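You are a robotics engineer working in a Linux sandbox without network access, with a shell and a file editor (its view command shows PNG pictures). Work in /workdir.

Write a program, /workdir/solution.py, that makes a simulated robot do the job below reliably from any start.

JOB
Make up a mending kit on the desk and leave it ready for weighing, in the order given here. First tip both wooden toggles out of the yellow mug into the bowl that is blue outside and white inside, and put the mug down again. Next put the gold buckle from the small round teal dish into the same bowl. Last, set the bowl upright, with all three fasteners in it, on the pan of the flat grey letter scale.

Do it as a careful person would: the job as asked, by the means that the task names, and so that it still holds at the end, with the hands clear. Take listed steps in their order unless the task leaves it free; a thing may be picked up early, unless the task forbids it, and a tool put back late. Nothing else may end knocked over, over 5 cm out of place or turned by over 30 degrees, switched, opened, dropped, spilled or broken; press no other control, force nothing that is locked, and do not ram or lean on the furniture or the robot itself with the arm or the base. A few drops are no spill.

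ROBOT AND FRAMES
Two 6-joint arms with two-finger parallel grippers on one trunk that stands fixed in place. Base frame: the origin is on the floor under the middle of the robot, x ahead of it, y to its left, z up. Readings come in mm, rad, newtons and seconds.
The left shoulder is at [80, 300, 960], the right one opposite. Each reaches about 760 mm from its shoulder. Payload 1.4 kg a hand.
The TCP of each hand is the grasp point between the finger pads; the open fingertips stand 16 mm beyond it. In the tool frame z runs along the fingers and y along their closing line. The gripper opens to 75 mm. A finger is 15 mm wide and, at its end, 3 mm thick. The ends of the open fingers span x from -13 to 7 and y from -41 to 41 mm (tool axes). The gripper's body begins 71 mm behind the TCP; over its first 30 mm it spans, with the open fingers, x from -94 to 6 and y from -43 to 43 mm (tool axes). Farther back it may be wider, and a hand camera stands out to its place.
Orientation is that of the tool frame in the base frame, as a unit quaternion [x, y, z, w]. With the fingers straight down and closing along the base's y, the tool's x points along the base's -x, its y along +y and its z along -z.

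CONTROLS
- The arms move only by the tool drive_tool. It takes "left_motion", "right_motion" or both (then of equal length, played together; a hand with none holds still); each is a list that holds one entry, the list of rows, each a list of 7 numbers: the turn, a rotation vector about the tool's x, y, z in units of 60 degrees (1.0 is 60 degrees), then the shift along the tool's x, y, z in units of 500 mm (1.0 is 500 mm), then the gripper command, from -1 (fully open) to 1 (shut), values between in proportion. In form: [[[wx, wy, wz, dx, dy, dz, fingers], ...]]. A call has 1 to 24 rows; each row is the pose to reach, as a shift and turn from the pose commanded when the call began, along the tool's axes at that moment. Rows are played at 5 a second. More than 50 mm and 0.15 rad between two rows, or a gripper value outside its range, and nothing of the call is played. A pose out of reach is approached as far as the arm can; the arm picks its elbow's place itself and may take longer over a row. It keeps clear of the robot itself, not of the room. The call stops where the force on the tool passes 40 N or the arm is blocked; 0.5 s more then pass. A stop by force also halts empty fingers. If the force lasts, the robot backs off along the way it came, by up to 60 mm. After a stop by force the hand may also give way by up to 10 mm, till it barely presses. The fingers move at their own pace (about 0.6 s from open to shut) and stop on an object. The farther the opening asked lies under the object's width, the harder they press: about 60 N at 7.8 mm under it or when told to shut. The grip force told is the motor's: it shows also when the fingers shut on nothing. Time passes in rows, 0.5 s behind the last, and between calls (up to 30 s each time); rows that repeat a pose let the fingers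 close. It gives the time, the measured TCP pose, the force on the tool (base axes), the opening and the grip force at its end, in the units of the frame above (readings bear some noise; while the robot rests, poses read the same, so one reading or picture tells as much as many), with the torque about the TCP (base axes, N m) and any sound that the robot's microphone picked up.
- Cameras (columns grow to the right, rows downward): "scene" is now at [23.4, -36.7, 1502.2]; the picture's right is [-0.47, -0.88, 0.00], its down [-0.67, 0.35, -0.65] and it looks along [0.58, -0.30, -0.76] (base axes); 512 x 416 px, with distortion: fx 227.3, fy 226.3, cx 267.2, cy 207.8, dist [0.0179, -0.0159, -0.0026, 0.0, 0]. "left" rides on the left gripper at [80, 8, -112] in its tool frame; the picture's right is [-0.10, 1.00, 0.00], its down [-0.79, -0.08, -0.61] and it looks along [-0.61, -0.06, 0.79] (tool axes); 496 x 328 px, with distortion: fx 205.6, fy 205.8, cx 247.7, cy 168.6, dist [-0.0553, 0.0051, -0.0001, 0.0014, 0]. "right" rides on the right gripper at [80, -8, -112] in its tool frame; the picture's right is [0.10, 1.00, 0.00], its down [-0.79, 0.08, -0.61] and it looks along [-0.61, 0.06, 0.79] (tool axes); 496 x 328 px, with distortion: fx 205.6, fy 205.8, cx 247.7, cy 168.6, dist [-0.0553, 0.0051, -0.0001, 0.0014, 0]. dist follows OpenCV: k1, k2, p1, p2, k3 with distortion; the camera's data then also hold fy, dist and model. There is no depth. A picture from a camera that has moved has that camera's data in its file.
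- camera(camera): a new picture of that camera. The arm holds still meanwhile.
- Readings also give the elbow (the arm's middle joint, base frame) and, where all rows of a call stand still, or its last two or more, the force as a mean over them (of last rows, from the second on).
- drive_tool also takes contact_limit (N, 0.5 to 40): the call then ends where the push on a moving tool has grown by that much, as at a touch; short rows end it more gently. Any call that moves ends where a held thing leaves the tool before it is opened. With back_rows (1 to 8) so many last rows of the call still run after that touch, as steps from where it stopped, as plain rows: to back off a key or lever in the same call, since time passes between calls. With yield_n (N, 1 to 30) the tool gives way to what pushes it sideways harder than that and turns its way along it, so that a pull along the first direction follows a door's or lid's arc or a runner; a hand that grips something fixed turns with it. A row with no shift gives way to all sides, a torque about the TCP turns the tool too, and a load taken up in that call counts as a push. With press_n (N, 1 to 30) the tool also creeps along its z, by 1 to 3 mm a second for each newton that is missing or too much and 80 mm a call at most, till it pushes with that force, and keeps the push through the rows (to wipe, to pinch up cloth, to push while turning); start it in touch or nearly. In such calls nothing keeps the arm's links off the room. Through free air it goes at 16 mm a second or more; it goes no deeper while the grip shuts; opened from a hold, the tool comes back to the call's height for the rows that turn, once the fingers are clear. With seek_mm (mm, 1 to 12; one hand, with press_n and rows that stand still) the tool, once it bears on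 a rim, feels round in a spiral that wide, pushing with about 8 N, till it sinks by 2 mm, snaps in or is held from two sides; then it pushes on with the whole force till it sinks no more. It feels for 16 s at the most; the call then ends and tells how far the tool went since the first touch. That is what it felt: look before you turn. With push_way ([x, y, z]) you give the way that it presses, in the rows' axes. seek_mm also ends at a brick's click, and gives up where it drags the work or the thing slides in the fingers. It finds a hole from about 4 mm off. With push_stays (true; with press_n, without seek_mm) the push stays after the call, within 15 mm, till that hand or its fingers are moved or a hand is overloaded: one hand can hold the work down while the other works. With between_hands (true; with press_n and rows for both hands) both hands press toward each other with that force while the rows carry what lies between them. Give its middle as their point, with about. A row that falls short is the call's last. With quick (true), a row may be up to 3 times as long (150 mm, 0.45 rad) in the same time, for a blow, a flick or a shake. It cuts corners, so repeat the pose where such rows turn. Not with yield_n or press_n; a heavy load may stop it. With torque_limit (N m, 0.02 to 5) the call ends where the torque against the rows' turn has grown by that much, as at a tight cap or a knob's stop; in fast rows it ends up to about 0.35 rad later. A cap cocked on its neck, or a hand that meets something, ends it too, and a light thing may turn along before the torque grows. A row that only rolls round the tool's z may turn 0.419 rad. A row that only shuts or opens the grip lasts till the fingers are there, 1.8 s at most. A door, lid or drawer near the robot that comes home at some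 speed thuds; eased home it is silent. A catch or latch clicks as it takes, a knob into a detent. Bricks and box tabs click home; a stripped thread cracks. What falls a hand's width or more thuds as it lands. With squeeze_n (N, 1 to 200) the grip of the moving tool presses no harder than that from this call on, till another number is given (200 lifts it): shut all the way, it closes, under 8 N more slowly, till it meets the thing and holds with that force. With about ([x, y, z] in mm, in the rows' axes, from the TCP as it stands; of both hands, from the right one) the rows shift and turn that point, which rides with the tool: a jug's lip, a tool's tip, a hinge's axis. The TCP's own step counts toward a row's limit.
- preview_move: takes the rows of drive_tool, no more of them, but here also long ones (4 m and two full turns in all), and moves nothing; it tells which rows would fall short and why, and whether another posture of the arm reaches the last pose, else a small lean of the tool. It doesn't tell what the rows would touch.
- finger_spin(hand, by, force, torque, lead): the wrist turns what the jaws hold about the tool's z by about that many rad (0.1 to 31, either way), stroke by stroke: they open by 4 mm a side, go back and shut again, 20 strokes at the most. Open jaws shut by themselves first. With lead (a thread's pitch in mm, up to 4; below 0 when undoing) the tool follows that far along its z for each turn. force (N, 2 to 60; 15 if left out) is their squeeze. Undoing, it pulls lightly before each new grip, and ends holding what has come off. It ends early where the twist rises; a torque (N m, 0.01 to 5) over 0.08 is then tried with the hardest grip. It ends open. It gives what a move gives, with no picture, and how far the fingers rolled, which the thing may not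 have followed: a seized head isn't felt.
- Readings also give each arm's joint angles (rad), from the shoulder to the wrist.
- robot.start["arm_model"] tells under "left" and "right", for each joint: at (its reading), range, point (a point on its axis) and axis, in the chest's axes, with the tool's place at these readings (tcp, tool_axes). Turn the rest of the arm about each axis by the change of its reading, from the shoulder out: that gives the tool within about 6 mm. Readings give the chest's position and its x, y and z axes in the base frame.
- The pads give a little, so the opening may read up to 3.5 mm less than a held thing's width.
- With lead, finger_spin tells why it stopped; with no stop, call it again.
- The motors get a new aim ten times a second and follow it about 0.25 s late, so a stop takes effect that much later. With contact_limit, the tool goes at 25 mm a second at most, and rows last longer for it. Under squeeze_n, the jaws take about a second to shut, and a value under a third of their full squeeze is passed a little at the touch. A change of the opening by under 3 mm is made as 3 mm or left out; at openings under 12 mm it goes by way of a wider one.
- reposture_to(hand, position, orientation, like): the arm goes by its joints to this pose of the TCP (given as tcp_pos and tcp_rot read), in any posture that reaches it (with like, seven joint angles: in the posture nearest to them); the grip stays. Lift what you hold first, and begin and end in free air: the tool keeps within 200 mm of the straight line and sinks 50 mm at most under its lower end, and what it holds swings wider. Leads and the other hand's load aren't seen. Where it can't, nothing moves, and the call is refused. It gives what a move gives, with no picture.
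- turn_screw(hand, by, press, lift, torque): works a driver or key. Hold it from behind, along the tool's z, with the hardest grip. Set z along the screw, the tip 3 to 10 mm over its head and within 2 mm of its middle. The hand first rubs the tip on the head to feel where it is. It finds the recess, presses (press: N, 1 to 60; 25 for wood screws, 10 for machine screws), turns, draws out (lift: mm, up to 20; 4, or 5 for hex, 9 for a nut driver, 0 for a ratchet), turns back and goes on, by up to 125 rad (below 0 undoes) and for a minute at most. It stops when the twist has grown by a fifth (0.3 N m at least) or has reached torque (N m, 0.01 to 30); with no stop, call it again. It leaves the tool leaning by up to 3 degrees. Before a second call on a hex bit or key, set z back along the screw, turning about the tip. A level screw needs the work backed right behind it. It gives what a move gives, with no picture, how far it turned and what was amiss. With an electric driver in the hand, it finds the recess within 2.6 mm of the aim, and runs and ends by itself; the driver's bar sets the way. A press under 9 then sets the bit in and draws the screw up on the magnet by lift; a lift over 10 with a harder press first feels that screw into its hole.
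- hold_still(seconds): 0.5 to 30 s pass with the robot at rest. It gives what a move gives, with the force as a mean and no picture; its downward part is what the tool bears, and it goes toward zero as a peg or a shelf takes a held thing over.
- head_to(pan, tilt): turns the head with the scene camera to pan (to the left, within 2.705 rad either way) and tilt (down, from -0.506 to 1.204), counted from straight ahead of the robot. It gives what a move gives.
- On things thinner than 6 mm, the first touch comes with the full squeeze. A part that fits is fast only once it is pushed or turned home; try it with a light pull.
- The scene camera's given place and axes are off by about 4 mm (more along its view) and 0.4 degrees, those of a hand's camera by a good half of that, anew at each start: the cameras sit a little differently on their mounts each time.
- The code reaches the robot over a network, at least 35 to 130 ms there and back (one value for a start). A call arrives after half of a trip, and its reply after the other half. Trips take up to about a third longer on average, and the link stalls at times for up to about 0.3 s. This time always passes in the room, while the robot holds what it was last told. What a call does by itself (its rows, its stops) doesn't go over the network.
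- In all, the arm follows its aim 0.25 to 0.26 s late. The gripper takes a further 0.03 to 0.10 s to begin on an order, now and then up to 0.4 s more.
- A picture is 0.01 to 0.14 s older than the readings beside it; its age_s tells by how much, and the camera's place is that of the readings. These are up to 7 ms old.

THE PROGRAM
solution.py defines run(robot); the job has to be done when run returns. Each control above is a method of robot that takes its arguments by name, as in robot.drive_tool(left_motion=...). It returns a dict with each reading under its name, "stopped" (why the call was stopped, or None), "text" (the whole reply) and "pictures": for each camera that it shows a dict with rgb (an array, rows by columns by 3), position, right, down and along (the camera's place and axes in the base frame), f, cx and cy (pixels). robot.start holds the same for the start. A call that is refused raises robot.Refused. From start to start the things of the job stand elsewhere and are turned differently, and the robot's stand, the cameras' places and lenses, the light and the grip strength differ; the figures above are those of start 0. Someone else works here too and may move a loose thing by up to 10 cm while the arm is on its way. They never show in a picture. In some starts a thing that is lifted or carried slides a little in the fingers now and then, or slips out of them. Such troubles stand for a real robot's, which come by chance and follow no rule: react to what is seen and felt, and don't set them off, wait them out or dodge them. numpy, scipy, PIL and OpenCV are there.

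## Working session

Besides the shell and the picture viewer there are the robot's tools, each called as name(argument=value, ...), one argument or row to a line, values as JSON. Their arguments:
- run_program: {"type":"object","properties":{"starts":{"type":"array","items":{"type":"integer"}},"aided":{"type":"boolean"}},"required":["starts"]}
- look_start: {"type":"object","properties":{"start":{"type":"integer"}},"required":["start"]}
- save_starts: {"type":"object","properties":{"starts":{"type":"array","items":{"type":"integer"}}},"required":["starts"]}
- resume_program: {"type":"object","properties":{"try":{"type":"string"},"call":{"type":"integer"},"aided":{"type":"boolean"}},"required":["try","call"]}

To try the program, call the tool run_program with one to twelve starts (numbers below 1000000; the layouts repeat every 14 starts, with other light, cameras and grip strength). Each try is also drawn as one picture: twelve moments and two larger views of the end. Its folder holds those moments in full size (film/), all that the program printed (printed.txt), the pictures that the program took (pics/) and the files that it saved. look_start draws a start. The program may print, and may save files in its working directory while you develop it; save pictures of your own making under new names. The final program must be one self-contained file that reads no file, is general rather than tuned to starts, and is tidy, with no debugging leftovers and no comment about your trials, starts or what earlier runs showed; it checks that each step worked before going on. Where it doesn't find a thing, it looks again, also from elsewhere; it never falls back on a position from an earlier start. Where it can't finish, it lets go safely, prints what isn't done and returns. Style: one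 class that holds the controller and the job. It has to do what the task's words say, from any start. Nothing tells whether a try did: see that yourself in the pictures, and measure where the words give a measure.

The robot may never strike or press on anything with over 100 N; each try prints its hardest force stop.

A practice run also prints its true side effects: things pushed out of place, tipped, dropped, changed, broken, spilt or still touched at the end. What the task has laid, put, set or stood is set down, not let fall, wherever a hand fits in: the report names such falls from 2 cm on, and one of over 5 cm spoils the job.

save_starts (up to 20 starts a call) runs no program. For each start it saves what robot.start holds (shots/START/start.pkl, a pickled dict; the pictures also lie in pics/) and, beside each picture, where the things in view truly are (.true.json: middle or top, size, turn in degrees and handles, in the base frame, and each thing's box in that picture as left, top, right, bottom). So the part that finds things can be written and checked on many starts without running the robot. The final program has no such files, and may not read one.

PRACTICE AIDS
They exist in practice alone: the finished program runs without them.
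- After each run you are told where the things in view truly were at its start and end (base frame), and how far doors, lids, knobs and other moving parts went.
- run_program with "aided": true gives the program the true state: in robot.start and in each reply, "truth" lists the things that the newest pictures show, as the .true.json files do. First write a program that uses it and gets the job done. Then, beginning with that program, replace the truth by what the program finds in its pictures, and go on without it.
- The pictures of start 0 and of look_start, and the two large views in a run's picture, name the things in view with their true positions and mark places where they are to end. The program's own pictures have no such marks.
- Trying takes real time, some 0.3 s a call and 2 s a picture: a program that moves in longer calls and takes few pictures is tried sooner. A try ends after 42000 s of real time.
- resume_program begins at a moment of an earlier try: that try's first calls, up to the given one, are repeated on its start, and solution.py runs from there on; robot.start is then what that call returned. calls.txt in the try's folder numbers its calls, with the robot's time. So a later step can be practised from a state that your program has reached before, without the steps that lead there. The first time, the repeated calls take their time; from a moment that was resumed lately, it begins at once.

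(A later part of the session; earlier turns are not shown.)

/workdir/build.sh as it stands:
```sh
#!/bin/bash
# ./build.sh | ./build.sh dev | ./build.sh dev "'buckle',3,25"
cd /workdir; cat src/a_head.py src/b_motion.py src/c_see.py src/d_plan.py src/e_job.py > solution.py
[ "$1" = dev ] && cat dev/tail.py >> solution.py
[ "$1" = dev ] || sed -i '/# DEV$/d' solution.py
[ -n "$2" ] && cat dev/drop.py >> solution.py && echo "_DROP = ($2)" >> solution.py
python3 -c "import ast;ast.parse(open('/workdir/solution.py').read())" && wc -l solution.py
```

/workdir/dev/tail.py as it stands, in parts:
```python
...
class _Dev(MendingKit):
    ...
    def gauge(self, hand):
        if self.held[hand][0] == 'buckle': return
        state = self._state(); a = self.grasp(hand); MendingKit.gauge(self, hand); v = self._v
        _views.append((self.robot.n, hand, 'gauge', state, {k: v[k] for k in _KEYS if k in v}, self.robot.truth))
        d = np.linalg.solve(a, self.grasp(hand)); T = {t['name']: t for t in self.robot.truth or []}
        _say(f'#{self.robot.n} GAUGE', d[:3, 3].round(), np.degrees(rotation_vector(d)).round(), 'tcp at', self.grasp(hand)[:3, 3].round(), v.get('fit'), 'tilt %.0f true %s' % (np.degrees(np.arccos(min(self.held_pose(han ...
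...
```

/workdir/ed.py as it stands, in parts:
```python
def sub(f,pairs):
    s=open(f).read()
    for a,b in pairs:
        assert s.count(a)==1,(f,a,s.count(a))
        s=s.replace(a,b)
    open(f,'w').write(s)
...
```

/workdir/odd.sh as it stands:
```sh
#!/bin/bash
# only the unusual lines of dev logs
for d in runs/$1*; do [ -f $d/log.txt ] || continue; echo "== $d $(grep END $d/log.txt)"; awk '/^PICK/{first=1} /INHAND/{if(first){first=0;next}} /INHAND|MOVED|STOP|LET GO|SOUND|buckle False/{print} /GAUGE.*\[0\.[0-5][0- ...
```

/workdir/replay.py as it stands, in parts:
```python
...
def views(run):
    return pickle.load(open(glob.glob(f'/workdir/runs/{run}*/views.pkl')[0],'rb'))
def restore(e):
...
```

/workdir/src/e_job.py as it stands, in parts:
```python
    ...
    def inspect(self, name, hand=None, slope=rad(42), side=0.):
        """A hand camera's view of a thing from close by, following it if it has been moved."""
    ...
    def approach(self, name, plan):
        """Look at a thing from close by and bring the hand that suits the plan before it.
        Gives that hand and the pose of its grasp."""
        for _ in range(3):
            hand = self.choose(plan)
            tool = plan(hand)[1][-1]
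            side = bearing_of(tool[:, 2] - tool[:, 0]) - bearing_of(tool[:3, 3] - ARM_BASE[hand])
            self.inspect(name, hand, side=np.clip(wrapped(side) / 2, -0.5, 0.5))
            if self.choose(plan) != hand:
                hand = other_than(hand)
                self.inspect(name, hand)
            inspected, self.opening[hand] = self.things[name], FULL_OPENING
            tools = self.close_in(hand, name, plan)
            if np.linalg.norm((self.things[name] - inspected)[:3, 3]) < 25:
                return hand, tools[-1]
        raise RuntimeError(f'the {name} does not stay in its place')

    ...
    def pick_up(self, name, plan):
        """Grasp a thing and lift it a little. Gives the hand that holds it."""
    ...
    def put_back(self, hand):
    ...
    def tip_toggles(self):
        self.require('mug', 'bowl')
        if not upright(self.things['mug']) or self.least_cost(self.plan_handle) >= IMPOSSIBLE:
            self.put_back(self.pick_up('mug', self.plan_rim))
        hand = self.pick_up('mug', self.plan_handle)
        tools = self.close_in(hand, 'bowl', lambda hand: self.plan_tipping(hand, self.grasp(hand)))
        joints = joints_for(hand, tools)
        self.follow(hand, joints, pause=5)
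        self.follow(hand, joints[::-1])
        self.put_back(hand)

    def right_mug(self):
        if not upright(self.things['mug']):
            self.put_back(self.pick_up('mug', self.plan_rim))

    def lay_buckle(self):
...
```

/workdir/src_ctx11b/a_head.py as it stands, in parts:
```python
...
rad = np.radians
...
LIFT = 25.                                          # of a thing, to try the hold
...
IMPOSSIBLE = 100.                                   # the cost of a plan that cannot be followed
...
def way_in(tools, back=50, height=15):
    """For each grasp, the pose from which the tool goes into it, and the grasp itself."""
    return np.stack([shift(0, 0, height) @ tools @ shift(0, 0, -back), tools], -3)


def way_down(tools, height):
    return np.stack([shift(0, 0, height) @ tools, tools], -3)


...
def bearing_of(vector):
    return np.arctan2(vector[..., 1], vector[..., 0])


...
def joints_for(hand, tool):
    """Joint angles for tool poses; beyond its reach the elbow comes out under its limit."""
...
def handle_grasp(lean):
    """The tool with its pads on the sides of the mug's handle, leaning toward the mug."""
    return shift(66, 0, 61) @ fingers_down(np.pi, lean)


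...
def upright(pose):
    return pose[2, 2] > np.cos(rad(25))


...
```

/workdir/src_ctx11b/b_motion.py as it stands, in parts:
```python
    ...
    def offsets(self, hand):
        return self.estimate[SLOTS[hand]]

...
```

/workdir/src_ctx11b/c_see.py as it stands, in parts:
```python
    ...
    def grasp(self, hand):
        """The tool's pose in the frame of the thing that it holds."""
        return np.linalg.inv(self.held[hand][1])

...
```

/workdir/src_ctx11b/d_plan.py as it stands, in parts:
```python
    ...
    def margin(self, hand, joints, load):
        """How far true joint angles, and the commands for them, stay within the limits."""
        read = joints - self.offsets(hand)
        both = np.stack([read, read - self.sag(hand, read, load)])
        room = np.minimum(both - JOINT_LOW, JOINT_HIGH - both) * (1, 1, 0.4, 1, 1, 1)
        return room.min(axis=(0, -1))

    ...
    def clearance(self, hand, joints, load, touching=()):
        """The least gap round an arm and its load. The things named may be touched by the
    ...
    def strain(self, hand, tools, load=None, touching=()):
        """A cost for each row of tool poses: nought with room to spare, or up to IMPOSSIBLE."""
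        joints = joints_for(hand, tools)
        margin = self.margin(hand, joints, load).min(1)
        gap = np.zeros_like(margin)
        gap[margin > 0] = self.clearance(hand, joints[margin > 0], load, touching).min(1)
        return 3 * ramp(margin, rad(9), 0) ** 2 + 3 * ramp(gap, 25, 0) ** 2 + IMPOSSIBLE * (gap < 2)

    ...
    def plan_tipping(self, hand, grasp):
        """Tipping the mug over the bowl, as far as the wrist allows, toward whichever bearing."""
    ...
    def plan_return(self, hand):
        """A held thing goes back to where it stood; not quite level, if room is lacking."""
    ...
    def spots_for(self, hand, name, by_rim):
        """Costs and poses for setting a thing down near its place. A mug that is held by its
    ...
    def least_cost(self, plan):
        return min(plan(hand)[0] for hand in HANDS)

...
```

run_program(
  starts=[1012,1026,1040],
  aided=true,
)

```text
start 1012: the program ran to its end; ended at 272 s after 174 calls; force stops 0; side effects: none; picture: runs/041_start1012/film.png
truly, at the start (base frame, mm): mug middle [669.0, 262.0, 807.0], turned -89.0 degrees; cereal bowl middle [490.0, 250.0, 794.0], turned 135.0 degrees; belt buckle middle [268.0, 271.0, 766.0], turned -89.0 degrees; letter scale pan top [581.0, 488.0, 778.0], turned -89.0 degrees; trinket dish middle [268.0, 271.0, 771.0], turned -89.0 degrees; stitch selector middle [97.0, 483.0, 965.0], turned to 0.0 degrees (shut 0.0, open 70.0); handwheel middle [164.0, 559.0, 975.0], turned to -0.0 degrees (shut 0.0, open 360.0); letter scale tare button middle [479.0, 431.0, 779.0], slid to -0.0 (shut 0.0, open 2.0); winder spindle middle [92.0, 557.0, 1033.0], turned to 0.0 degrees (shut 0.0, open 360.0); sewing machine middle [-43.0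, 554.0, 926.0], turned 1.0 degrees; letter scale middle [564.0, 488.0, 769.0], turned -89.0 degrees; stapler middle [399.0, 684.0, 776.0], turned -79.0 degrees; stapler arm middle [399.0, 683.0, 801.0], turned to -0.0 degrees (shut 0.0, open 9.0)
truly, at the end (base frame, mm): mug middle [651.0, 278.0, 807.0], turned 136.0 degrees; cereal bowl middle [589.0, 490.0, 812.0], turned -153.0 degrees; wooden toggle middle [607.0, 489.0, 791.0], turned 46.0 degrees; wooden toggle middle [580.0, 476.0, 791.0], turned -29.0 degrees; belt buckle middle [584.0, 505.0, 788.0], turned 107.0 degrees; letter scale pan top [581.0, 488.0, 778.0], turned -89.0 degrees; trinket dish middle [268.0, 273.0, 771.0], turned -89.0 degrees; handwheel middle [164.0, 559.0, 975.0], turned to -0.0 degrees (shut 0.0, open 360.0); letter scale middle [564.0, 488.0, 769.0], turned -89.0 degrees; winder spindle middle [92.0, 557.0, 1033.0], turned to 0.0 degrees (shut 0.0, open 360.0); stapler middle [399.0, 684.0, 776.0], turned -79.0 degrees; stapler arm middle [399.0, 683.0, 801.0], turned to -0.0 degrees (shut 0.0, open 9.0); sewing machine middle [-43.0, 554.0, 926.0], turned 1.0 degrees
truly, parts that move: stitch selector turns from 0 (shut) to 70 (open) degrees: 0 at the start, 0 to 0 on the way, 0 at the end; handwheel turns from 0 (shut) to 360 (open) degrees: -0 at the start, -0 to -0 on the way, -0 at the end; letter scale tare button slides from 0 (shut) to 2 (open) mm: -0 at the start, -0 to -0 on the way, -0 at the end; winder spindle turns from 0 (shut) to 360 (open) degrees: 0 at the start, 0 to 0 on the way, 0 at the end; stapler arm turns from 0 (shut) to 9 (open) degrees: -0 at the start, -0 to -0 on the way, -0 at the end; charger contact 1 slides from 0 (shut) to 4 (open)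 mm: -0 at the start, -0 to -0 on the way, -0 at the end; charger contact 2 slides from 0 (shut) to 4 (open) mm: -0 at the start, -0 to -0 on the way, -0 at the end; charger contact 3 slides from 0 (shut) to 4 (open) mm: -0 at the start, -0 to -0 on the way, -0 at the end
Trouble: the left hand cannot get at the mug
The mending kit stands on the scale.

start 1026: the program ran to its end; ended at 211 s after 135 calls; force stops 0; side effects: none; picture: runs/041_start1026/film.png
truly, at the start (base frame, mm): mug middle [669.0, 262.0, 807.0], turned -89.0 degrees; cereal bowl middle [490.0, 250.0, 794.0], turned 135.0 degrees; belt buckle middle [268.0, 271.0, 766.0], turned -89.0 degrees; letter scale pan top [581.0, 488.0, 778.0], turned -89.0 degrees; trinket dish middle [268.0, 271.0, 771.0], turned -89.0 degrees; stitch selector middle [97.0, 483.0, 965.0], turned to 0.0 degrees (shut 0.0, open 70.0); handwheel middle [164.0, 559.0, 975.0], turned to -0.0 degrees (shut 0.0, open 360.0); letter scale tare button middle [479.0, 431.0, 779.0], slid to -0.0 (shut 0.0, open 2.0); winder spindle middle [92.0, 557.0, 1033.0], turned to 0.0 degrees (shut 0.0, open 360.0); sewing machine middle [-43.0, 554.0, 926.0], turned 1.0 degrees; letter scale middle [564.0, 488.0, 769.0], turned -89.0 degrees; stapler middle [399.0, 684.0, 776.0], turned -79.0 degrees; stapler arm middle [399.0, 683.0, 801.0], turned to -0.0 degrees (shut 0.0, open 9.0)
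truly, at the end (base frame, mm): mug middle [642.0, 239.0, 807.0], turned -137.0 degrees; cereal bowl middle [591.0, 489.0, 812.0], turned -155.0 degrees; wooden toggle middle [587.0, 504.0, 791.0], turned -96.0 degrees; wooden toggle middle [579.0, 524.0, 800.0], turned 80.0 degrees; belt buckle middle [609.0, 492.0, 790.0], turned 3.0 degrees; letter scale pan top [581.0, 488.0, 778.0], turned -89.0 degrees; trinket dish middle [268.0, 273.0, 771.0], turned -89.0 degrees; handwheel middle [164.0, 559.0, 975.0], turned to -0.0 degrees (shut 0.0, open 360.0); letter scale middle [564.0, 488.0, 769.0], turned -89.0 degrees; winder spindle middle [92.0, 557.0, 1033.0], turned to 0.0 degrees (shut 0.0, open 360.0); stapler middle [399.0, 684.0, 776.0], turned -79.0 degrees; stapler arm middle [399.0, 683.0, 801.0], turned to -0.0 degrees (shut 0.0, open 9.0); sewing machine middle [-43.0, 554.0, 926.0], turned 1.0 degrees
truly, parts that move: stitch selector turns from 0 (shut) to 70 (open) degrees: 0 at the start, 0 to 0 on the way, 0 at the end; handwheel turns from 0 (shut) to 360 (open) degrees: -0 at the start, -0 to -0 on the way, -0 at the end; letter scale tare button slides from 0 (shut) to 2 (open) mm: -0 at the start, -0 to -0 on the way, -0 at the end; winder spindle turns from 0 (shut) to 360 (open) degrees: 0 at the start, 0 to 0 on the way, 0 at the end; stapler arm turns from 0 (shut) to 9 (open) degrees: -0 at the start, -0 to -0 on the way, -0 at the end; charger contact 1 slides from 0 (shut) to 4 (open) mm: -0 at the start, -0 to -0 on the way, -0 at the end; charger contact 2 slides from 0 (shut) to 4 (open) mm: -0 at the start, -0 to -0 on the way, -0 at the end; charger contact 3 slides from 0 (shut) to 4 (open) mm: -0 at the start, -0 to -0 on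 the way, -0 at the end
The mending kit stands on the scale.

start 1040: the program ran to its end; ended at 295 s after 179 calls; force stops 0; side effects: none; picture: runs/041_start1040/film.png
truly, at the start (base frame, mm): mug middle [669.0, 262.0, 807.0], turned -89.0 degrees; cereal bowl middle [490.0, 250.0, 794.0], turned 135.0 degrees; belt buckle middle [268.0, 271.0, 766.0], turned -89.0 degrees; letter scale pan top [581.0, 488.0, 778.0], turned -89.0 degrees; trinket dish middle [268.0, 271.0, 771.0], turned -89.0 degrees; stitch selector middle [97.0, 483.0, 965.0], turned to 0.0 degrees (shut 0.0, open 70.0); handwheel middle [164.0, 559.0, 975.0], turned to -0.0 degrees (shut 0.0, open 360.0); letter scale tare button middle [479.0, 431.0, 779.0], slid to -0.0 (shut 0.0, open 2.0); winder spindle middle [92.0, 557.0, 1033.0], turned to 0.0 degrees (shut 0.0, open 360.0); sewing machine middle [-43.0, 554.0, 926.0], turned 1.0 degrees; letter scale middle [564.0, 488.0, 769.0], turned -89.0 degrees; stapler middle [399.0, 684.0, 776.0], turned -79.0 degrees; stapler arm middle [399.0, 683.0, 801.0], turned to -0.0 degrees (shut 0.0, open 9.0)
truly, at the end (base frame, mm): mug middle [744.0, 270.0, 807.0], turned 119.0 degrees; cereal bowl middle [587.0, 494.0, 812.0], turned -146.0 degrees; wooden toggle middle [603.0, 485.0, 792.0], turned 98.0 degrees; wooden toggle middle [574.0, 479.0, 791.0], turned 130.0 degrees; belt buckle middle [579.0, 511.0, 790.0], turned 116.0 degrees; letter scale pan top [581.0, 488.0, 778.0], turned -89.0 degrees; trinket dish middle [271.0, 275.0, 771.0], turned -89.0 degrees; sewing speed dial middle [97.0, 483.0, 875.0], turned to 0.0 degrees (shut 0.0, open 70.0); handwheel middle [164.0, 559.0, 975.0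], turned to -0.0 degrees (shut 0.0, open 360.0); letter scale middle [564.0, 488.0, 769.0], turned -89.0 degrees; winder spindle middle [92.0, 557.0, 1033.0], turned to 0.0 degrees (shut 0.0, open 360.0); stapler middle [399.0, 684.0, 776.0], turned -79.0 degrees; stapler arm middle [399.0, 683.0, 801.0], turned to -0.0 degrees (shut 0.0, open 9.0); sewing machine middle [-43.0, 554.0, 926.0], turned 1.0 degrees
truly, parts that move: stitch selector turns from 0 (shut) to 70 (open) degrees: 0 at the start, 0 to 0 on the way, 0 at the end; handwheel turns from 0 (shut) to 360 (open) degrees: -0 at the start, -0 to -0 on the way, -0 at the end; letter scale tare button slides from 0 (shut) to 2 (open) mm: -0 at the start, -0 to -0 on the way, -0 at the end; winder spindle turns from 0 (shut) to 360 (open) degrees: 0 at the start, 0 to 0 on the way, 0 at the end; stapler arm turns from 0 (shut) to 9 (open) degrees: -0 at the start, -0 to -0 on the way, -0 at the end; charger contact 1 slides from 0 (shut) to 4 (open) mm: -0 at the start, -0 to -0 on the way, -0 at the end; charger contact 2 slides from 0 (shut) to 4 (open) mm: -0 at the start, -0 to -0 on the way, -0 at the end; charger contact 3 slides from 0 (shut) to 4 (open) mm: -0 at the start, -0 to -0 on the way, -0 at the end
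Trouble: the left hand cannot get at the mug
The mending kit stands on the scale.
```

```bash
cd /workdir && ./odd.sh 041; sed -n 1,50p runs/041_start1012/log.txt | grep -v "fingers\|settle" | cut -c1-170
```

```text
== runs/041_start1012 END t 271.6 calls 174
  STOP close_in 30 the left hand cannot get at the mug
LET GO 30
  MOVED #71 mug [ 8. -5. -2.] tcp-to-it 60
LET GO 168
  contents (0,0) (0,0) (0,0) (537,0) (564,406)
== runs/041_start1026 END t 211.4 calls 135
  INHAND #26 mug tilt-off 4 loc [ 34. -67.   5.] w 8.3
  SOUND 56 heard: thud
LET GO 129
  contents (655,0) (587,471)
== runs/041_start1040 END t 295.3 calls 179
  STOP close_in 35 the left hand cannot get at the mug
LET GO 35
  INHAND #98 mug tilt-off 6 loc [-21.  16.  45.] w 13.6
  INHAND #100 mug tilt-off 1 loc [-16. -14.  44.] w 13.6
  MOVED #115 mug [89. -4.  0.] tcp-to-it 496
LET GO 173
  contents (0,0) (0,0) (0,0) (531,0) (535,449)
#1 look scene: bowl[-4. -4.] dish[-5. -3.] mug[-7. -3.]+7deg scale[-4. -2.] (scale 0.85) (mugness 0.65)
PICK mug t 0.0
#6 look left: mug[19. -2.]+5deg (mugness 0.87)
#10 look scene: bowl[16. -5.] dish[12. -3.] (scale 0.15)
#11 look left: mug[17. -3.]+5deg (mugness 0.91)
#15 look left: mug[16. -4.]+5deg (mugness 0.91)
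  INHAND #18 mug tilt-off 1 loc [ 37. -35.   8.] w 7.6
#19 GAUGE [ 2. -1.  3.] [ 4. -1.  1.] tcp at [-30. -21.  77.] [0.78] tilt 3 true 2
  offsets left [ 0.4  0.2  0.6 -3.9  1.1 -1.4] lean 42 w 7.6
#22 GAUGE [-2. -1.  3.] [1. 2. 2.] tcp at [-32. -18.  76.] [0.79] tilt 2 true 3
PICK mug t 37.8
#30 look left: bowl[16. -6.] mug[19. -5.]+1deg (mugness 0.88)
  STOP close_in 30 the left hand cannot get at the mug
LET GO 30
#38 look scene: bowl[16. -7.] dish[12. -5.] mug[18. -4.]+1deg scale[15. -4.] (scale 0.90) (mugness 0.62)
#42 look left: bowl[15. -6.] mug[19. -4.]+1deg (mugness 0.85)
  contents (0, 0) (0, np.False_)
#44 look left: bowl[15. -6.] mug[17. -4.]+1deg (mugness 0.85)
  contents (0, 0) (0, np.False_)
#46 look left: bowl[14. -6.] mug[18. -4.]+1deg (mugness 0.93)
  contents (0, 0) (0, np.False_)
PICK mug t 70.6
#48 look left: mug[19. -4.]+1deg (mugness 0.89)
#51 look scene: bowl[15. -6.] dish[11. -4.] (scale 0.23)
#52 look left: bowl[14. -4.] mug[17. -6.]+1deg (mugness 0.95)
#58 look left: mug[15. -6.]+1deg (mugness 0.96)
  INHAND #63 mug tilt-off 2 loc [ 41. -13.  11.] w 7.3
#64 GAUGE [-3.  0.  2.] [6. 1. 3.] tcp at [  8. -37.  81.] [0.86] tilt 2 true 2
  offsets left [ 0.5  0.8 -0.5 -3.4  1.9  0.1] lean 42 w 7.3
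#67 GAUGE [ 1. -1. -4.] [-1.  2.  1.] tcp at [ 11. -36.  84.] [0.28, 0.76] tilt 10 true 11
  MOVED #71 mug [ 8. -5. -2.] tcp-to-it 60
```

```bash
cd /workdir && cat replay.py | head -40; sed -n 1,70p runs/041_start1040/log.txt | grep -v "fingers\|settle" | cut -c1-170
```

```text
import sys,pickle,time,numpy as np,cv2,types,glob
exec(''.join(open(f'/workdir/src/{f}.py').read() for f in('a_head','b_motion','c_see','d_plan','e_job')))
np.set_printoptions(precision=2,suppress=True,linewidth=200)
_fl=MendingKit.fit_lines
def _fit(self,view,*a):
    r=_fl(self,view,*a);view['fit']=r[2].round(2);return r
MendingKit.fit_lines=_fit
def views(run):
    return pickle.load(open(glob.glob(f'/workdir/runs/{run}*/views.pkl')[0],'rb'))
def restore(e):
    n,cam,ev,state,pic,tr=e
    k=MendingKit.__new__(MendingKit);k.__dict__.update(pickle.loads(state))
    k.__dict__.setdefault('handle_signs',np.zeros(180))
    k.__dict__.setdefault('buckle_in_dish',shift(0,0,4))
    k.__dict__.setdefault('looked_from',dict(k.home));k.__dict__.setdefault('mug_place',np.eye(4));k.__dict__.setdefault('mishaps',dict.fromkeys(HANDS,0))
    k.__dict__.setdefault('handled',{'mug','bowl'} if n>20 else set())
    k.robot=types.SimpleNamespace(camera=lambda camera:{'pictures':{camera:pic}})
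    return k
def draw(k,v,n=''):
    im=(v['rgb'][:,:,::-1]*(.6+.4*v['free'][...,None])).astype(np.uint8).copy()
    T=dict(k.things)
    for h in HANDS:
        if k.held[h]:T[k.held[h][0]]=k.held_pose(h)
    for name,p in T.items():
        pts=ring(*RIMS[name],36) if name in RIMS else np.array([(x,y,0) for x in np.linspace(-110,110,12) for y in(-85,85)]+[(x,y,0) for y in np.linspace(-85,85,10) for x in(-110,110)]) if name=='scale' else np.array([(x,y,3) for x in(-16,16) for y in(-12,12)])
        for q in k.pixels(v,carried(p,pts)):cv2.circle(im,tuple(int(round(a)) for a in q),1,(0,255,0) if name in v.get('seen',[]) else (0,0,255),-1)
    cv2.putText(im,str(n),(4,16),0,.5,(0,255,255),1)
    return cv2.copyMakeBorder(im,0,416-im.shape[0],0,512-im.shape[1],cv2.BORDER_CONSTANT)
def grid(ims,cols=3):
    ims=ims+[ims[0]*0]*(-len(ims)%cols)
    cv2.imwrite('/workdir/v/a.png',np.vstack([np.hstack(ims[i:i+cols]) for i in range(0,len(ims),cols)]))
if __name__=='__main__':
    ims=[]
    for arg in sys.argv[1:]:
        run,ns=arg.split(':')
        for e in views(run):
            if str(e[0]) in ns.split(','):
                k=restore(e);v=k.look(e[1],e[2]);print(run,e[0],v['seen']);ims.append(draw(k,v,f'{run} {e[0]}'))
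    grid(ims)
#1 look scene: bowl[1. 2.] dish[-3.  3.] mug[2. 5.]+3deg scale[2. 6.] (scale 0.89) (mugness 0.67)
PICK mug t 0.0
#6 look left: mug[18.  4.]+3deg (mugness 0.84)
#9 look scene: bowl[13.  0.] dish[7. 1.] (scale 0.15)
#10 look left: mug[16.  2.]+5deg (mugness 0.90)
#18 look left: mug[15.  2.]+5deg (mugness 0.91)
  INHAND #23 mug tilt-off -0 loc [ 43. -38.   9.] w 6.8
#24 GAUGE [ 0. -2. -0.] [ 0. -1. -1.] tcp at [-28. -21.  81.] [0.75] tilt 1 true 0
  offsets left [ 1.1  0.7  0.1 -4.3  1.4 -0.9] lean 42 w 6.8
#27 GAUGE [-2. -1.  1.] [1. 1. 2.] tcp at [-29. -19.  81.] [0.79] tilt 2 true 3
PICK mug t 46.1
#35 look left: mug[20.  6.]+1deg (mugness 0.85)
  STOP close_in 35 the left hand cannot get at the mug
LET GO 35
#43 look scene: bowl[13. -0.] dish[8. 1.] mug[17.  4.]+1deg scale[12.  5.] (scale 0.96) (mugness 0.67)
#47 look left: bowl[14.  0.] mug[16.  3.]+1deg (mugness 0.88)
  contents (0, 0) (0, np.False_)
#49 look left: bowl[14.  0.] mug[14.  3.]+1deg (mugness 0.91)
  contents (0, 0) (0, np.False_)
#51 look left: bowl[14. -0.] mug[16.  3.]+1deg (mugness 0.91)
  contents (0, 0) (0, np.False_)
PICK mug t 80.1
#53 look left: mug[16.  3.]+1deg (mugness 0.84)
#56 look scene: bowl[13. -1.] dish[8. 1.] (scale 0.56)
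#57 look left: mug[14.  3.]+1deg (mugness 0.94)
#61 look left: mug[14.  3.]+1deg (mugness 0.96)
  INHAND #64 mug tilt-off 4 loc [51. 40.  0.] w 7.0
#65 GAUGE [-2.  1. -1.] [ 1.  4. -0.] tcp at [ 3. 36. 84.] [0.65, 0.56] tilt 4 true 5
  offsets left [ 1.5  0.8 -0.2 -4.4  3.3  1.7] lean 50 w 7.0
#67 GAUGE [-1. -0.  4.] [-1.  2. -0.] tcp at [-0. 37. 82.] [0.7, 0.83] tilt 2 true 3
PICK mug t 113.4
#75 look left: bowl[14.  2.] mug[18.  1.]+0deg (mugness 0.94)
#77 look scene: bowl[14.  1.] dish[9. 3.] mug[17.  5.]+0deg scale[17.  9.] (scale 0.85) (mugness 0.64)
#78 look left: mug[16.  5.]+0deg (mugness 0.93)
#82 look left: mug[15.  5.]+0deg (mugness 0.95)
  INHAND #86 mug tilt-off 1 loc [-14. -13.  41.] w 13.8
#87 GAUGE [ 1. -0. -2.] [ 0.  0. -0.] tcp at [68.  0. 61.] [0.98] tilt 0 true 1
  offsets left [ 1.1  0.9 -1.  -3.3  2.3 -2.1] lean 52 w 13.8
#92 look scene: dish[9. 2.] scale[20.  4.] (scale 0.95)
#93 GAUGE [ 2. -0. -0.] [-0. -2. -0.] tcp at [69.  0. 60.] [0.88] tilt 2 true 2
  INHAND #98 mug tilt-off 6 loc [-21.  16.  45.] w 13.6
  INHAND #100 mug tilt-off 1 loc [-16. -14.  44.] w 13.6
```

```bash
cd /workdir && cat > t_l4.py <<'E'
from replay import *
for run in sys.argv[1:]:
  V=views(run)
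  for i,e in enumerate(V):
    if e[2]=='state':
        k=restore(e);h=e[1]
        print(run,e[0],'mug',k.things['mug'][:2,3],np.degrees(bearing_of(k.things['mug'][:,0])),'bowl',k.things['bowl'][:2,3])
        grasps = handle_grasp(rad([46, 52]))
        print(' tipping',[k.plan_tipping(h,g)[0] for g in grasps])
        tools = k.things['mug'] @ np.vstack([way_in(grasps), way_in(grasps, 18, 38)])
        q=joints_for(h,tools);print(' margin',np.degrees(k.margin(h,q,None)).ravel(),'gap',k.clearance(h,q,None,['mug']).ravel());print(np.degrees(q[1]-k.offsets(h)))
        g=[x for x in V[:i] if x[2]=='gauge'][-1];k=restore(g);k.gauge(h)
        c,t=k.plan_return(h);m=t[-1]@k.held[h][1];print(' planned',c,m[:2,3],np.degrees(bearing_of(m[:,0])))
        liking,spots=k.spots_for(h,'mug',True);st=k.strain(h,way_down(spots@k.grasp(h),LIFT),k.held[h],['desk','scale'])
        o=np.argsort(liking)[:5];print(' best spots',[(liking[j].round(1),st[j].round(1),spots[j,:2,3].round(),np.degrees(bearing_of(spots[j,:,0])).round()) for j in o])
        o=np.argsort(liking+st)[:3];print(' chosen',[(liking[j].round(1),st[j].round(1),spots[j,:2,3].round(),np.degrees(bearing_of(spots[j,:,0])).round()) for j in o])
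E
python3 t_l4.py 041_start1012 041_start1040 | sed 's/np.float64//g;s/array//g'
```

```text
041_start1012 30 mug [674.34 263.89] -148.0 bowl [505.96 244.14]
 tipping [(8.302051179220992), (5.557995456894717)]
 margin [22.86 21.04 26.03 23.85 20.59 21.04 23.77 23.85] gap [ 31.64  -7.84  28.61 -12.81  36.99  -7.84  26.79 -12.81]
[[-18.83  38.7   89.13  16.24 -38.41 -35.56]
 [-15.25  48.4   83.68   9.97 -36.1  -32.15]]
 planned 9.515260695025235 [669.5  262.43] -140.0
 best spots [((4.2), (106.0), ([685., 277.]), (140.0)), ((5.0), (106.0), ([685., 277.]), (148.0)), ((5.1), (106.0), ([685., 292.]), (148.0)), ((5.5), (106.0), ([685., 277.]), (132.0)), ((5.5), (106.0), ([700., 277.]), (140.0))]
 chosen [((9.5), (0.0), ([670., 262.]), (-140.0)), ((9.8), (0.4), ([685., 262.]), (-132.0)), ((9.6), (0.7), ([670., 277.]), (-124.0))]
041_start1040 35 mug [689.57 268.88] -146.00000000000003 bowl [501.77 248.85]
 tipping [(8.22064071158945), (5.714802770913448)]
 margin [19.92 17.93 23.32 21.01 17.44 17.93 20.92 21.01] gap [36.86 -1.86 33.1  -5.31 42.74 -1.86 29.05 -5.31]
[[-19.02  42.12  82.36  20.8  -39.56 -37.49]
 [-15.49  51.66  76.58  14.97 -37.33 -34.06]]
 planned 9.295244055327178 [683.67 267.63] -140.0
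 best spots [((4.3), (106.0), ([684., 283.]), (140.0)), ((4.9), (106.0), ([684., 283.]), (148.0)), ((5.1), (106.0), ([684., 298.]), (148.0)), ((5.5), (106.0), ([699., 283.]), (140.0)), ((5.5), (106.0), ([669., 283.]), (140.0))]
 chosen [((8.7), (0.6), ([684., 268.]), (-140.0)), ((9.2), (0.2), ([669., 283.]), (-124.0)), ((9.5), (0.0), ([669., 268.]), (-140.0))]
```

```bash
cd /workdir && python3 - <<'E'
from ed import sub
sub('src/e_job.py',[("""        if not upright(self.things['mug']) or self.least_cost(self.plan_handle) >= IMPOSSIBLE:
            self.put_back(self.pick_up('mug', self.plan_rim))
        hand = self.pick_up('mug', self.plan_handle)
""","""        for _ in range(3):
            if upright(self.things['mug']) and self.least_cost(self.plan_handle) < IMPOSSIBLE:
                break
            self.stand_by_rim()
        hand = self.pick_up('mug', self.plan_handle)
"""),("""    def right_mug(self):
        if not upright(self.things['mug']):
            self.put_back(self.pick_up('mug', self.plan_rim))
""","""    def stand_by_rim(self):
        \"\"\"Take the mug by its rim and stand it with its handle better in reach.\"\"\"
        self.put_back(self.pick_up('mug', self.plan_rim))
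        self.inspect('mug')

    def right_mug(self):
        if not upright(self.things['mug']):
            self.stand_by_rim()
""")])
E
./build.sh dev; python3 t_mock.py | grep -v "^The mend" | cut -c1-200 | sed -n '1p;5p'
```

```text
1733 solution.py
0  [22,25] [28,24] mug:right [17,26,z29,n10] {tip cost 3.0 tilt 132 lipz 60 way 68} [21,26,z26,n10] [21,23] [24,22] [37,18] buckle:right (grasp -20 up 5 [55.] z77 lay [70. 64. 52. 38.]) [22,15,z76,n21
4  [22,6] [27,8] mug:left [15,8,z29,n11] [19,10] [22,8] [26,8] mug:left [15,17,z47,n25] {tip cost 5.4 tilt 132 lipz 60 way 39} [16,17,z46,n25] [25,19] [25,8] [40,8] buckle:left (grasp -20 up 5 [55.] z
```

run_program(
  starts=[301,303,304,305,306,307,308,309,310,311,312,313],
  aided=true,
)

```text
start 301: the program ran to its end; ended at 149 s after 95 calls; force stops 0; side effects: none; picture: runs/042_start301/film.png
truly, at the start (base frame, mm): mug middle [656.0, -133.0, 807.0], turned -129.0 degrees; cereal bowl middle [461.0, 7.0, 794.0], turned -136.0 degrees; belt buckle middle [355.0, 131.0, 766.0], turned -129.0 degrees; letter scale pan top [735.0, 96.0, 778.0], turned -129.0 degrees; sewing speed dial middle [360.0, 403.0, 875.0], turned to 0.0 degrees (shut 0.0, open 70.0); sewing machine switch middle [376.0, 372.0, 795.0], turned to -0.0 degrees (shut 0.0, open 20.0); thread spool middle [345.0, 357.0, 787.0], turned -86.0 degrees; stitch selector middle [360.0, 403.0, 965.0], turned to 0.0 degrees (shut 0.0, open 70.0); handwheel middle [460.0, 418.0, 975.0], turned to -0.0 degrees (shut 0.0, open 360.0); empty bobbin middle [279.0, 403.0, 766.0], turned -129.0 degrees; trinket dish middle [355.0, 131.0, 771.0], turned -129.0 degrees; sewing machine middle [299.0, 548.0, 926.0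], turned -39.0 degrees; letter scale tare button middle [619.0, 118.0, 779.0], slid to -0.0 (shut 0.0, open 2.0); stapler middle [721.0, 363.0, 776.0], turned -119.0 degrees; stapler arm middle [720.0, 362.0, 801.0], turned to -0.0 degrees (shut 0.0, open 9.0); bobbin cover middle [149.0, 576.0, 830.0], slid to 0.0 (shut 0.0, open 28.0)
truly, at the end (base frame, mm): mug middle [661.0, -132.0, 807.0], turned -127.0 degrees; cereal bowl middle [739.0, 92.0, 812.0], turned -96.0 degrees; letter scale pan top [735.0, 96.0, 778.0], turned -129.0 degrees; sewing machine switch middle [376.0, 372.0, 795.0], turned to -0.0 degrees (shut 0.0, open 20.0); thread spool middle [345.0, 357.0, 787.0], turned -86.0 degrees; sewing speed dial middle [360.0, 403.0, 875.0], turned to 0.0 degrees (shut 0.0, open 70.0); stitch selector middle [360.0, 403.0, 965.0], turned to 0.0 degrees (shut 0.0, open 70.0); trinket dish middle [355.0, 128.0, 771.0], turned -129.0 degrees; handwheel middle [460.0, 418.0, 975.0], turned to -0.0 degrees (shut 0.0, open 360.0); empty bobbin middle [279.0, 403.0, 766.0], turned -129.0 degrees; sewing machine middle [299.0, 548.0, 926.0], turned -39.0 degrees; letter scale tare button middle [619.0, 118.0, 779.0], slid to -0.0 (shut 0.0, open 2.0); stapler middle [721.0, 363.0, 776.0], turned -119.0 degrees; stapler arm middle [720.0, 362.0, 801.0], turned to -0.0 degrees (shut 0.0, open 9.0); letter scale middle [721.0, 107.0, 769.0], turned -129.0 degrees; bobbin cover middle [149.0, 576.0, 830.0], slid to 0.0 (shut 0.0, open 28.0)
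truly, parts that move: sewing speed dial turns from 0 (shut) to 70 (open) degrees: 0 at the start, 0 to 0 on the way, 0 at the end; sewing machine switch turns from 0 (shut) to 20 (open) degrees: -0 at the start, -0 to -0 on the way, -0 at the end; stitch selector turns from 0 (shut) to 70 (open) degrees: 0 at the start, 0 to 0 on the way, 0 at the end; handwheel turns from 0 (shut) to 360 (open) degrees: -0 at the start, -0 to -0 on the way, -0 at the end; letter scale tare button slides from 0 (shut) to 2 (open) mm: -0 at the start, -0 to -0 on the way, -0 at the end; stapler arm turns from 0 (shut) to 9 (open) degrees: -0 at the start, -0 to -0 on the way, -0 at the end; bobbin cover slides from 0 (shut) to 28 (open) mm: 0 at the start, 0 to 0 on the way, 0 at the end; charger contact 1 slides from 0 (shut) to 4 (open) mm: -0 at the start, -0 to -0 on the way, -0 at the end
The mending kit stands on the scale.

start 303: the program ran to its end; ended at 202 s after 128 calls; force stops 0; side effects: none; picture: runs/042_start303/film.png
truly, at the start (base frame, mm): mug middle [646.0, -177.0, 807.0], turned -128.0 degrees; cereal bowl middle [514.0, -92.0, 794.0], turned 26.0 degrees; belt buckle middle [343.0, 85.0, 766.0], turned -128.0 degrees; letter scale pan top [722.0, 53.0, 778.0], turned -128.0 degrees; handwheel middle [445.0, 373.0, 975.0], turned to -0.0 degrees (shut 0.0, open 360.0); sewing machine switch middle [361.0, 327.0, 795.0], turned to -0.0 degrees (shut 0.0, open 20.0); sewing speed dial middle [344.0, 357.0, 875.0], turned to 0.0 degrees (shut 0.0, open 70.0); thread spool middle [330.0, 311.0, 787.0], turned -85.0 degrees; stapler arm middle [706.0, 319.0, 801.0], turned to -0.0 degrees (shut 0.0, open 9.0); stapler middle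 [706.0, 320.0, 776.0], turned -118.0 degrees; sewing machine cord middle [573.0, 521.0, 775.0]; empty bobbin middle [264.0, 357.0, 766.0], turned -128.0 degrees; letter scale tare button middle [607.0, 74.0, 779.0], slid to -0.0 (shut 0.0, open 2.0); sewing machine middle [282.0, 501.0, 926.0], turned -38.0 degrees; trinket dish middle [343.0, 85.0, 771.0], turned -128.0 degrees; letter scale middle [708.0, 64.0, 769.0], turned -128.0 degrees
truly, at the end (base frame, mm): mug middle [650.0, -178.0, 807.0], turned -122.0 degrees; cereal bowl middle [724.0, 43.0, 812.0], turned 74.0 degrees; belt buckle middle [747.0, 27.0, 801.0], turned 10.0 degrees; letter scale pan top [722.0, 53.0, 778.0], turned -128.0 degrees; sewing machine switch middle [361.0, 327.0, 795.0], turned to -0.0 degrees (shut 0.0, open 20.0); sewing speed dial middle [344.0, 357.0, 875.0], turned to 0.0 degrees (shut 0.0, open 70.0); thread spool middle [330.0, 311.0, 787.0], turned -85.0 degrees; stapler arm middle [706.0, 319.0, 801.0], turned to -0.0 degrees (shut 0.0, open 9.0); stapler middle [706.0, 320.0, 776.0], turned -118.0 degrees; trinket dish middle [347.0, 84.0, 771.0], turned -128.0 degrees; winder spindle middle [388.0, 418.0, 1033.0], turned to 0.0 degrees (shut 0.0, open 360.0); empty bobbin middle [264.0, 357.0, 766.0], turned -128.0 degrees; letter scale middle [708.0, 64.0, 769.0], turned -128.0 degrees; sewing machine middle [282.0, 501.0, 926.0], turned -38.0 degrees; sewing machine plug middle [665.0, 592.0, 870.0], turned -38.0 degrees
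truly, parts that move: handwheel turns from 0 (shut) to 360 (open) degrees: -0 at the start, -0 to -0 on the way, -0 at the end; sewing machine switch turns from 0 (shut) to 20 (open) degrees: -0 at the start, -0 to -0 on the way, -0 at the end; sewing speed dial turns from 0 (shut) to 70 (open) degrees: 0 at the start, 0 to 0 on the way, 0 at the end; stapler arm turns from 0 (shut) to 9 (open) degrees: -0 at the start, -0 to -0 on the way, -0 at the end; letter scale tare button slides from 0 (shut) to 2 (open) mm: -0 at the start, -0 to -0 on the way, -0 at the end; stitch selector turns from 0 (shut) to 70 (open) degrees: 0 at the start, 0 to 0 on the way, 0 at the end; winder spindle turns from 0 (shut) to 360 (open) degrees: 0 at the start, 0 to 0 on the way, 0 at the end; charger contact 1 slides from 0 (shut) to 4 (open) mm: -0 at the start, -0 to -0 on the way, -0 at the end
Trouble: something holds the right arm back
The mending kit stands on the scale.

start 304: the program ran to its end; ended at 165 s after 101 calls; force stops 0; side effects: none; picture: runs/042_start304/film.png
truly, at the start (base frame, mm): mug middle [437.0, -206.0, 807.0], turned -175.0 degrees; cereal bowl middle [433.0, -18.0, 794.0], turned -139.0 degrees; belt buckle middle [417.0, 194.0, 766.0], turned -175.0 degrees; letter scale pan top [656.0, -103.0, 778.0], turned -175.0 degrees; trinket dish middle [417.0, 194.0, 771.0], turned -175.0 degrees; thread spool middle [571.0, 359.0, 787.0], turned -132.0 degrees; sewing machine switch middle [604.0, 347.0, 795.0], turned to -0.0 degrees (shut 0.0, open 20.0); sewing speed dial middle [615.0, 380.0, 875.0], turned to 0.0 degrees (shut 0.0, open 70.0); stitch selector middle [615.0, 380.0, 965.0], turned to 0.0 degrees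 (shut 0.0, open 70.0); empty bobbin middle [559.0, 438.0, 766.0], turned -175.0 degrees; battery charger middle [684.0, -343.0, 776.0], turned -85.0 degrees; handwheel middle [696.0, 319.0, 975.0], turned to -0.0 degrees (shut 0.0, open 360.0); ink pad middle [491.0, -583.0, 766.0], turned -85.0 degrees; charger contact 1 middle [710.0, -308.0, 790.0], slid to -0.0 (shut 0.0, open 4.0); charger contact 2 middle [712.0, -329.0, 790.0], slid to -0.0 (shut 0.0, open 4.0); charger contact 3 middle [714.0, -351.0, 790.0], slid to -0.0 (shut 0.0, open 4.0)
truly, at the end (base frame, mm): mug middle [467.0, -299.0, 807.0], turned 170.0 degrees; cereal bowl middle [660.0, -107.0, 812.0], turned 117.0 degrees; wooden toggle middle [672.0, -117.0, 791.0], turned 126.0 degrees; wooden toggle middle [677.0, -103.0, 791.0], turned 134.0 degrees; belt buckle middle [646.0, -115.0, 788.0], turned -58.0 degrees; letter scale pan top [656.0, -103.0, 778.0], turned -175.0 degrees; trinket dish middle [421.0, 193.0, 771.0], turned -174.0 degrees; thread spool middle [571.0, 359.0, 787.0], turned -132.0 degrees; sewing machine switch middle [604.0, 347.0, 795.0], turned to -0.0 degrees (shut 0.0, open 20.0); handwheel middle [696.0, 319.0, 975.0], turned to -0.0 degrees (shut 0.0, open 360.0); battery charger middle [684.0, -343.0, 776.0], turned -85.0 degrees; letter scale middle [654.0, -85.0, 769.0], turned -175.0 degrees; letter scale tare button middle [591.0, -5.0, 779.0], slid to -0.0 (shut 0.0, open 2.0); flat battery middle [658.0, -441.0, 766.0], turned -171.0 degrees; winder spindle middle [689.0, 391.0, 1033.0], turned to 0.0 degrees (shut 0.0, open 360.0); ink pad middle [491.0, -583.0, 766.0], turned -85.0 degrees
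truly, parts that move: sewing machine switch turns from 0 (shut) to 20 (open) degrees: -0 at the start, -0 to -0 on the way, -0 at the end; sewing speed dial turns from 0 (shut) to 70 (open) degrees: 0 at the start, 0 to 0 on the way, 0 at the end; stitch selector turns from 0 (shut) to 70 (open) degrees: 0 at the start, 0 to 0 on the way, 0 at the end; handwheel turns from 0 (shut) to 360 (open) degrees: -0 at the start, -0 to -0 on the way, -0 at the end; charger contact 1 slides from 0 (shut) to 4 (open) mm: -0 at the start, -0 to -0 on the way, -0 at the end; charger contact 2 slides from 0 (shut) to 4 (open) mm: -0 at the start, -0 to -0 on the way, -0 at the end; charger contact 3 slides from 0 (shut) to 4 (open) mm: -0 at the start, -0 to -0 on the way, -0 at the end; letter scale tare button slides from 0 (shut) to 2 (open) mm: -0 at the start, -0 to -0 on the way, -0 at the end
The mending kit stands on the scale.

start 305: the program ran to its end; ended at 256 s after 159 calls; force stops 0; side effects: none; picture: runs/042_start305/film.png
truly, at the start (base frame, mm): mug middle [599.0, -284.0, 807.0], turned -139.0 degrees; cereal bowl middle [457.0, -132.0, 794.0], turned 114.0 degrees; belt buckle middle [351.0, 30.0, 766.0], turned -139.0 degrees; letter scale pan top [718.0, -74.0, 778.0], turned -139.0 degrees; sewing speed dial middle [405.0, 297.0, 875.0], turned to 0.0 degrees (shut 0.0, open 70.0); thread spool middle [382.0, 255.0, 787.0], turned -97.0 degrees; empty bobbin middle [326.0, 312.0, 766.0], turned -139.0 degrees; stitch selector middle [405.0, 297.0, 965.0], turned to -0.0 degrees (shut 0.0, open 70.0); sewing machine switch middle [416.0, 264.0, 795.0], turned to -0.0 degrees (shut 0.0, open 20.0); sewing machine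 middle [372.0, 451.0, 926.0], turned -49.0 degrees; handwheel middle [507.0, 294.0, 975.0], turned to 0.0 degrees (shut 0.0, open 360.0); winder spindle middle [460.0, 348.0, 1033.0], turned to 0.0 degrees (shut 0.0, open 360.0); trinket dish middle [351.0, 30.0, 771.0], turned -139.0 degrees; bobbin cover middle [230.0, 506.0, 830.0], slid to 0.0 (shut 0.0, open 28.0); wound bobbin middle [238.0, 513.0, 822.0], turned -139.0 degrees; needle bar middle [261.0, 533.0, 898.0], slid to 0.3 (shut 0.0, open 22.0)
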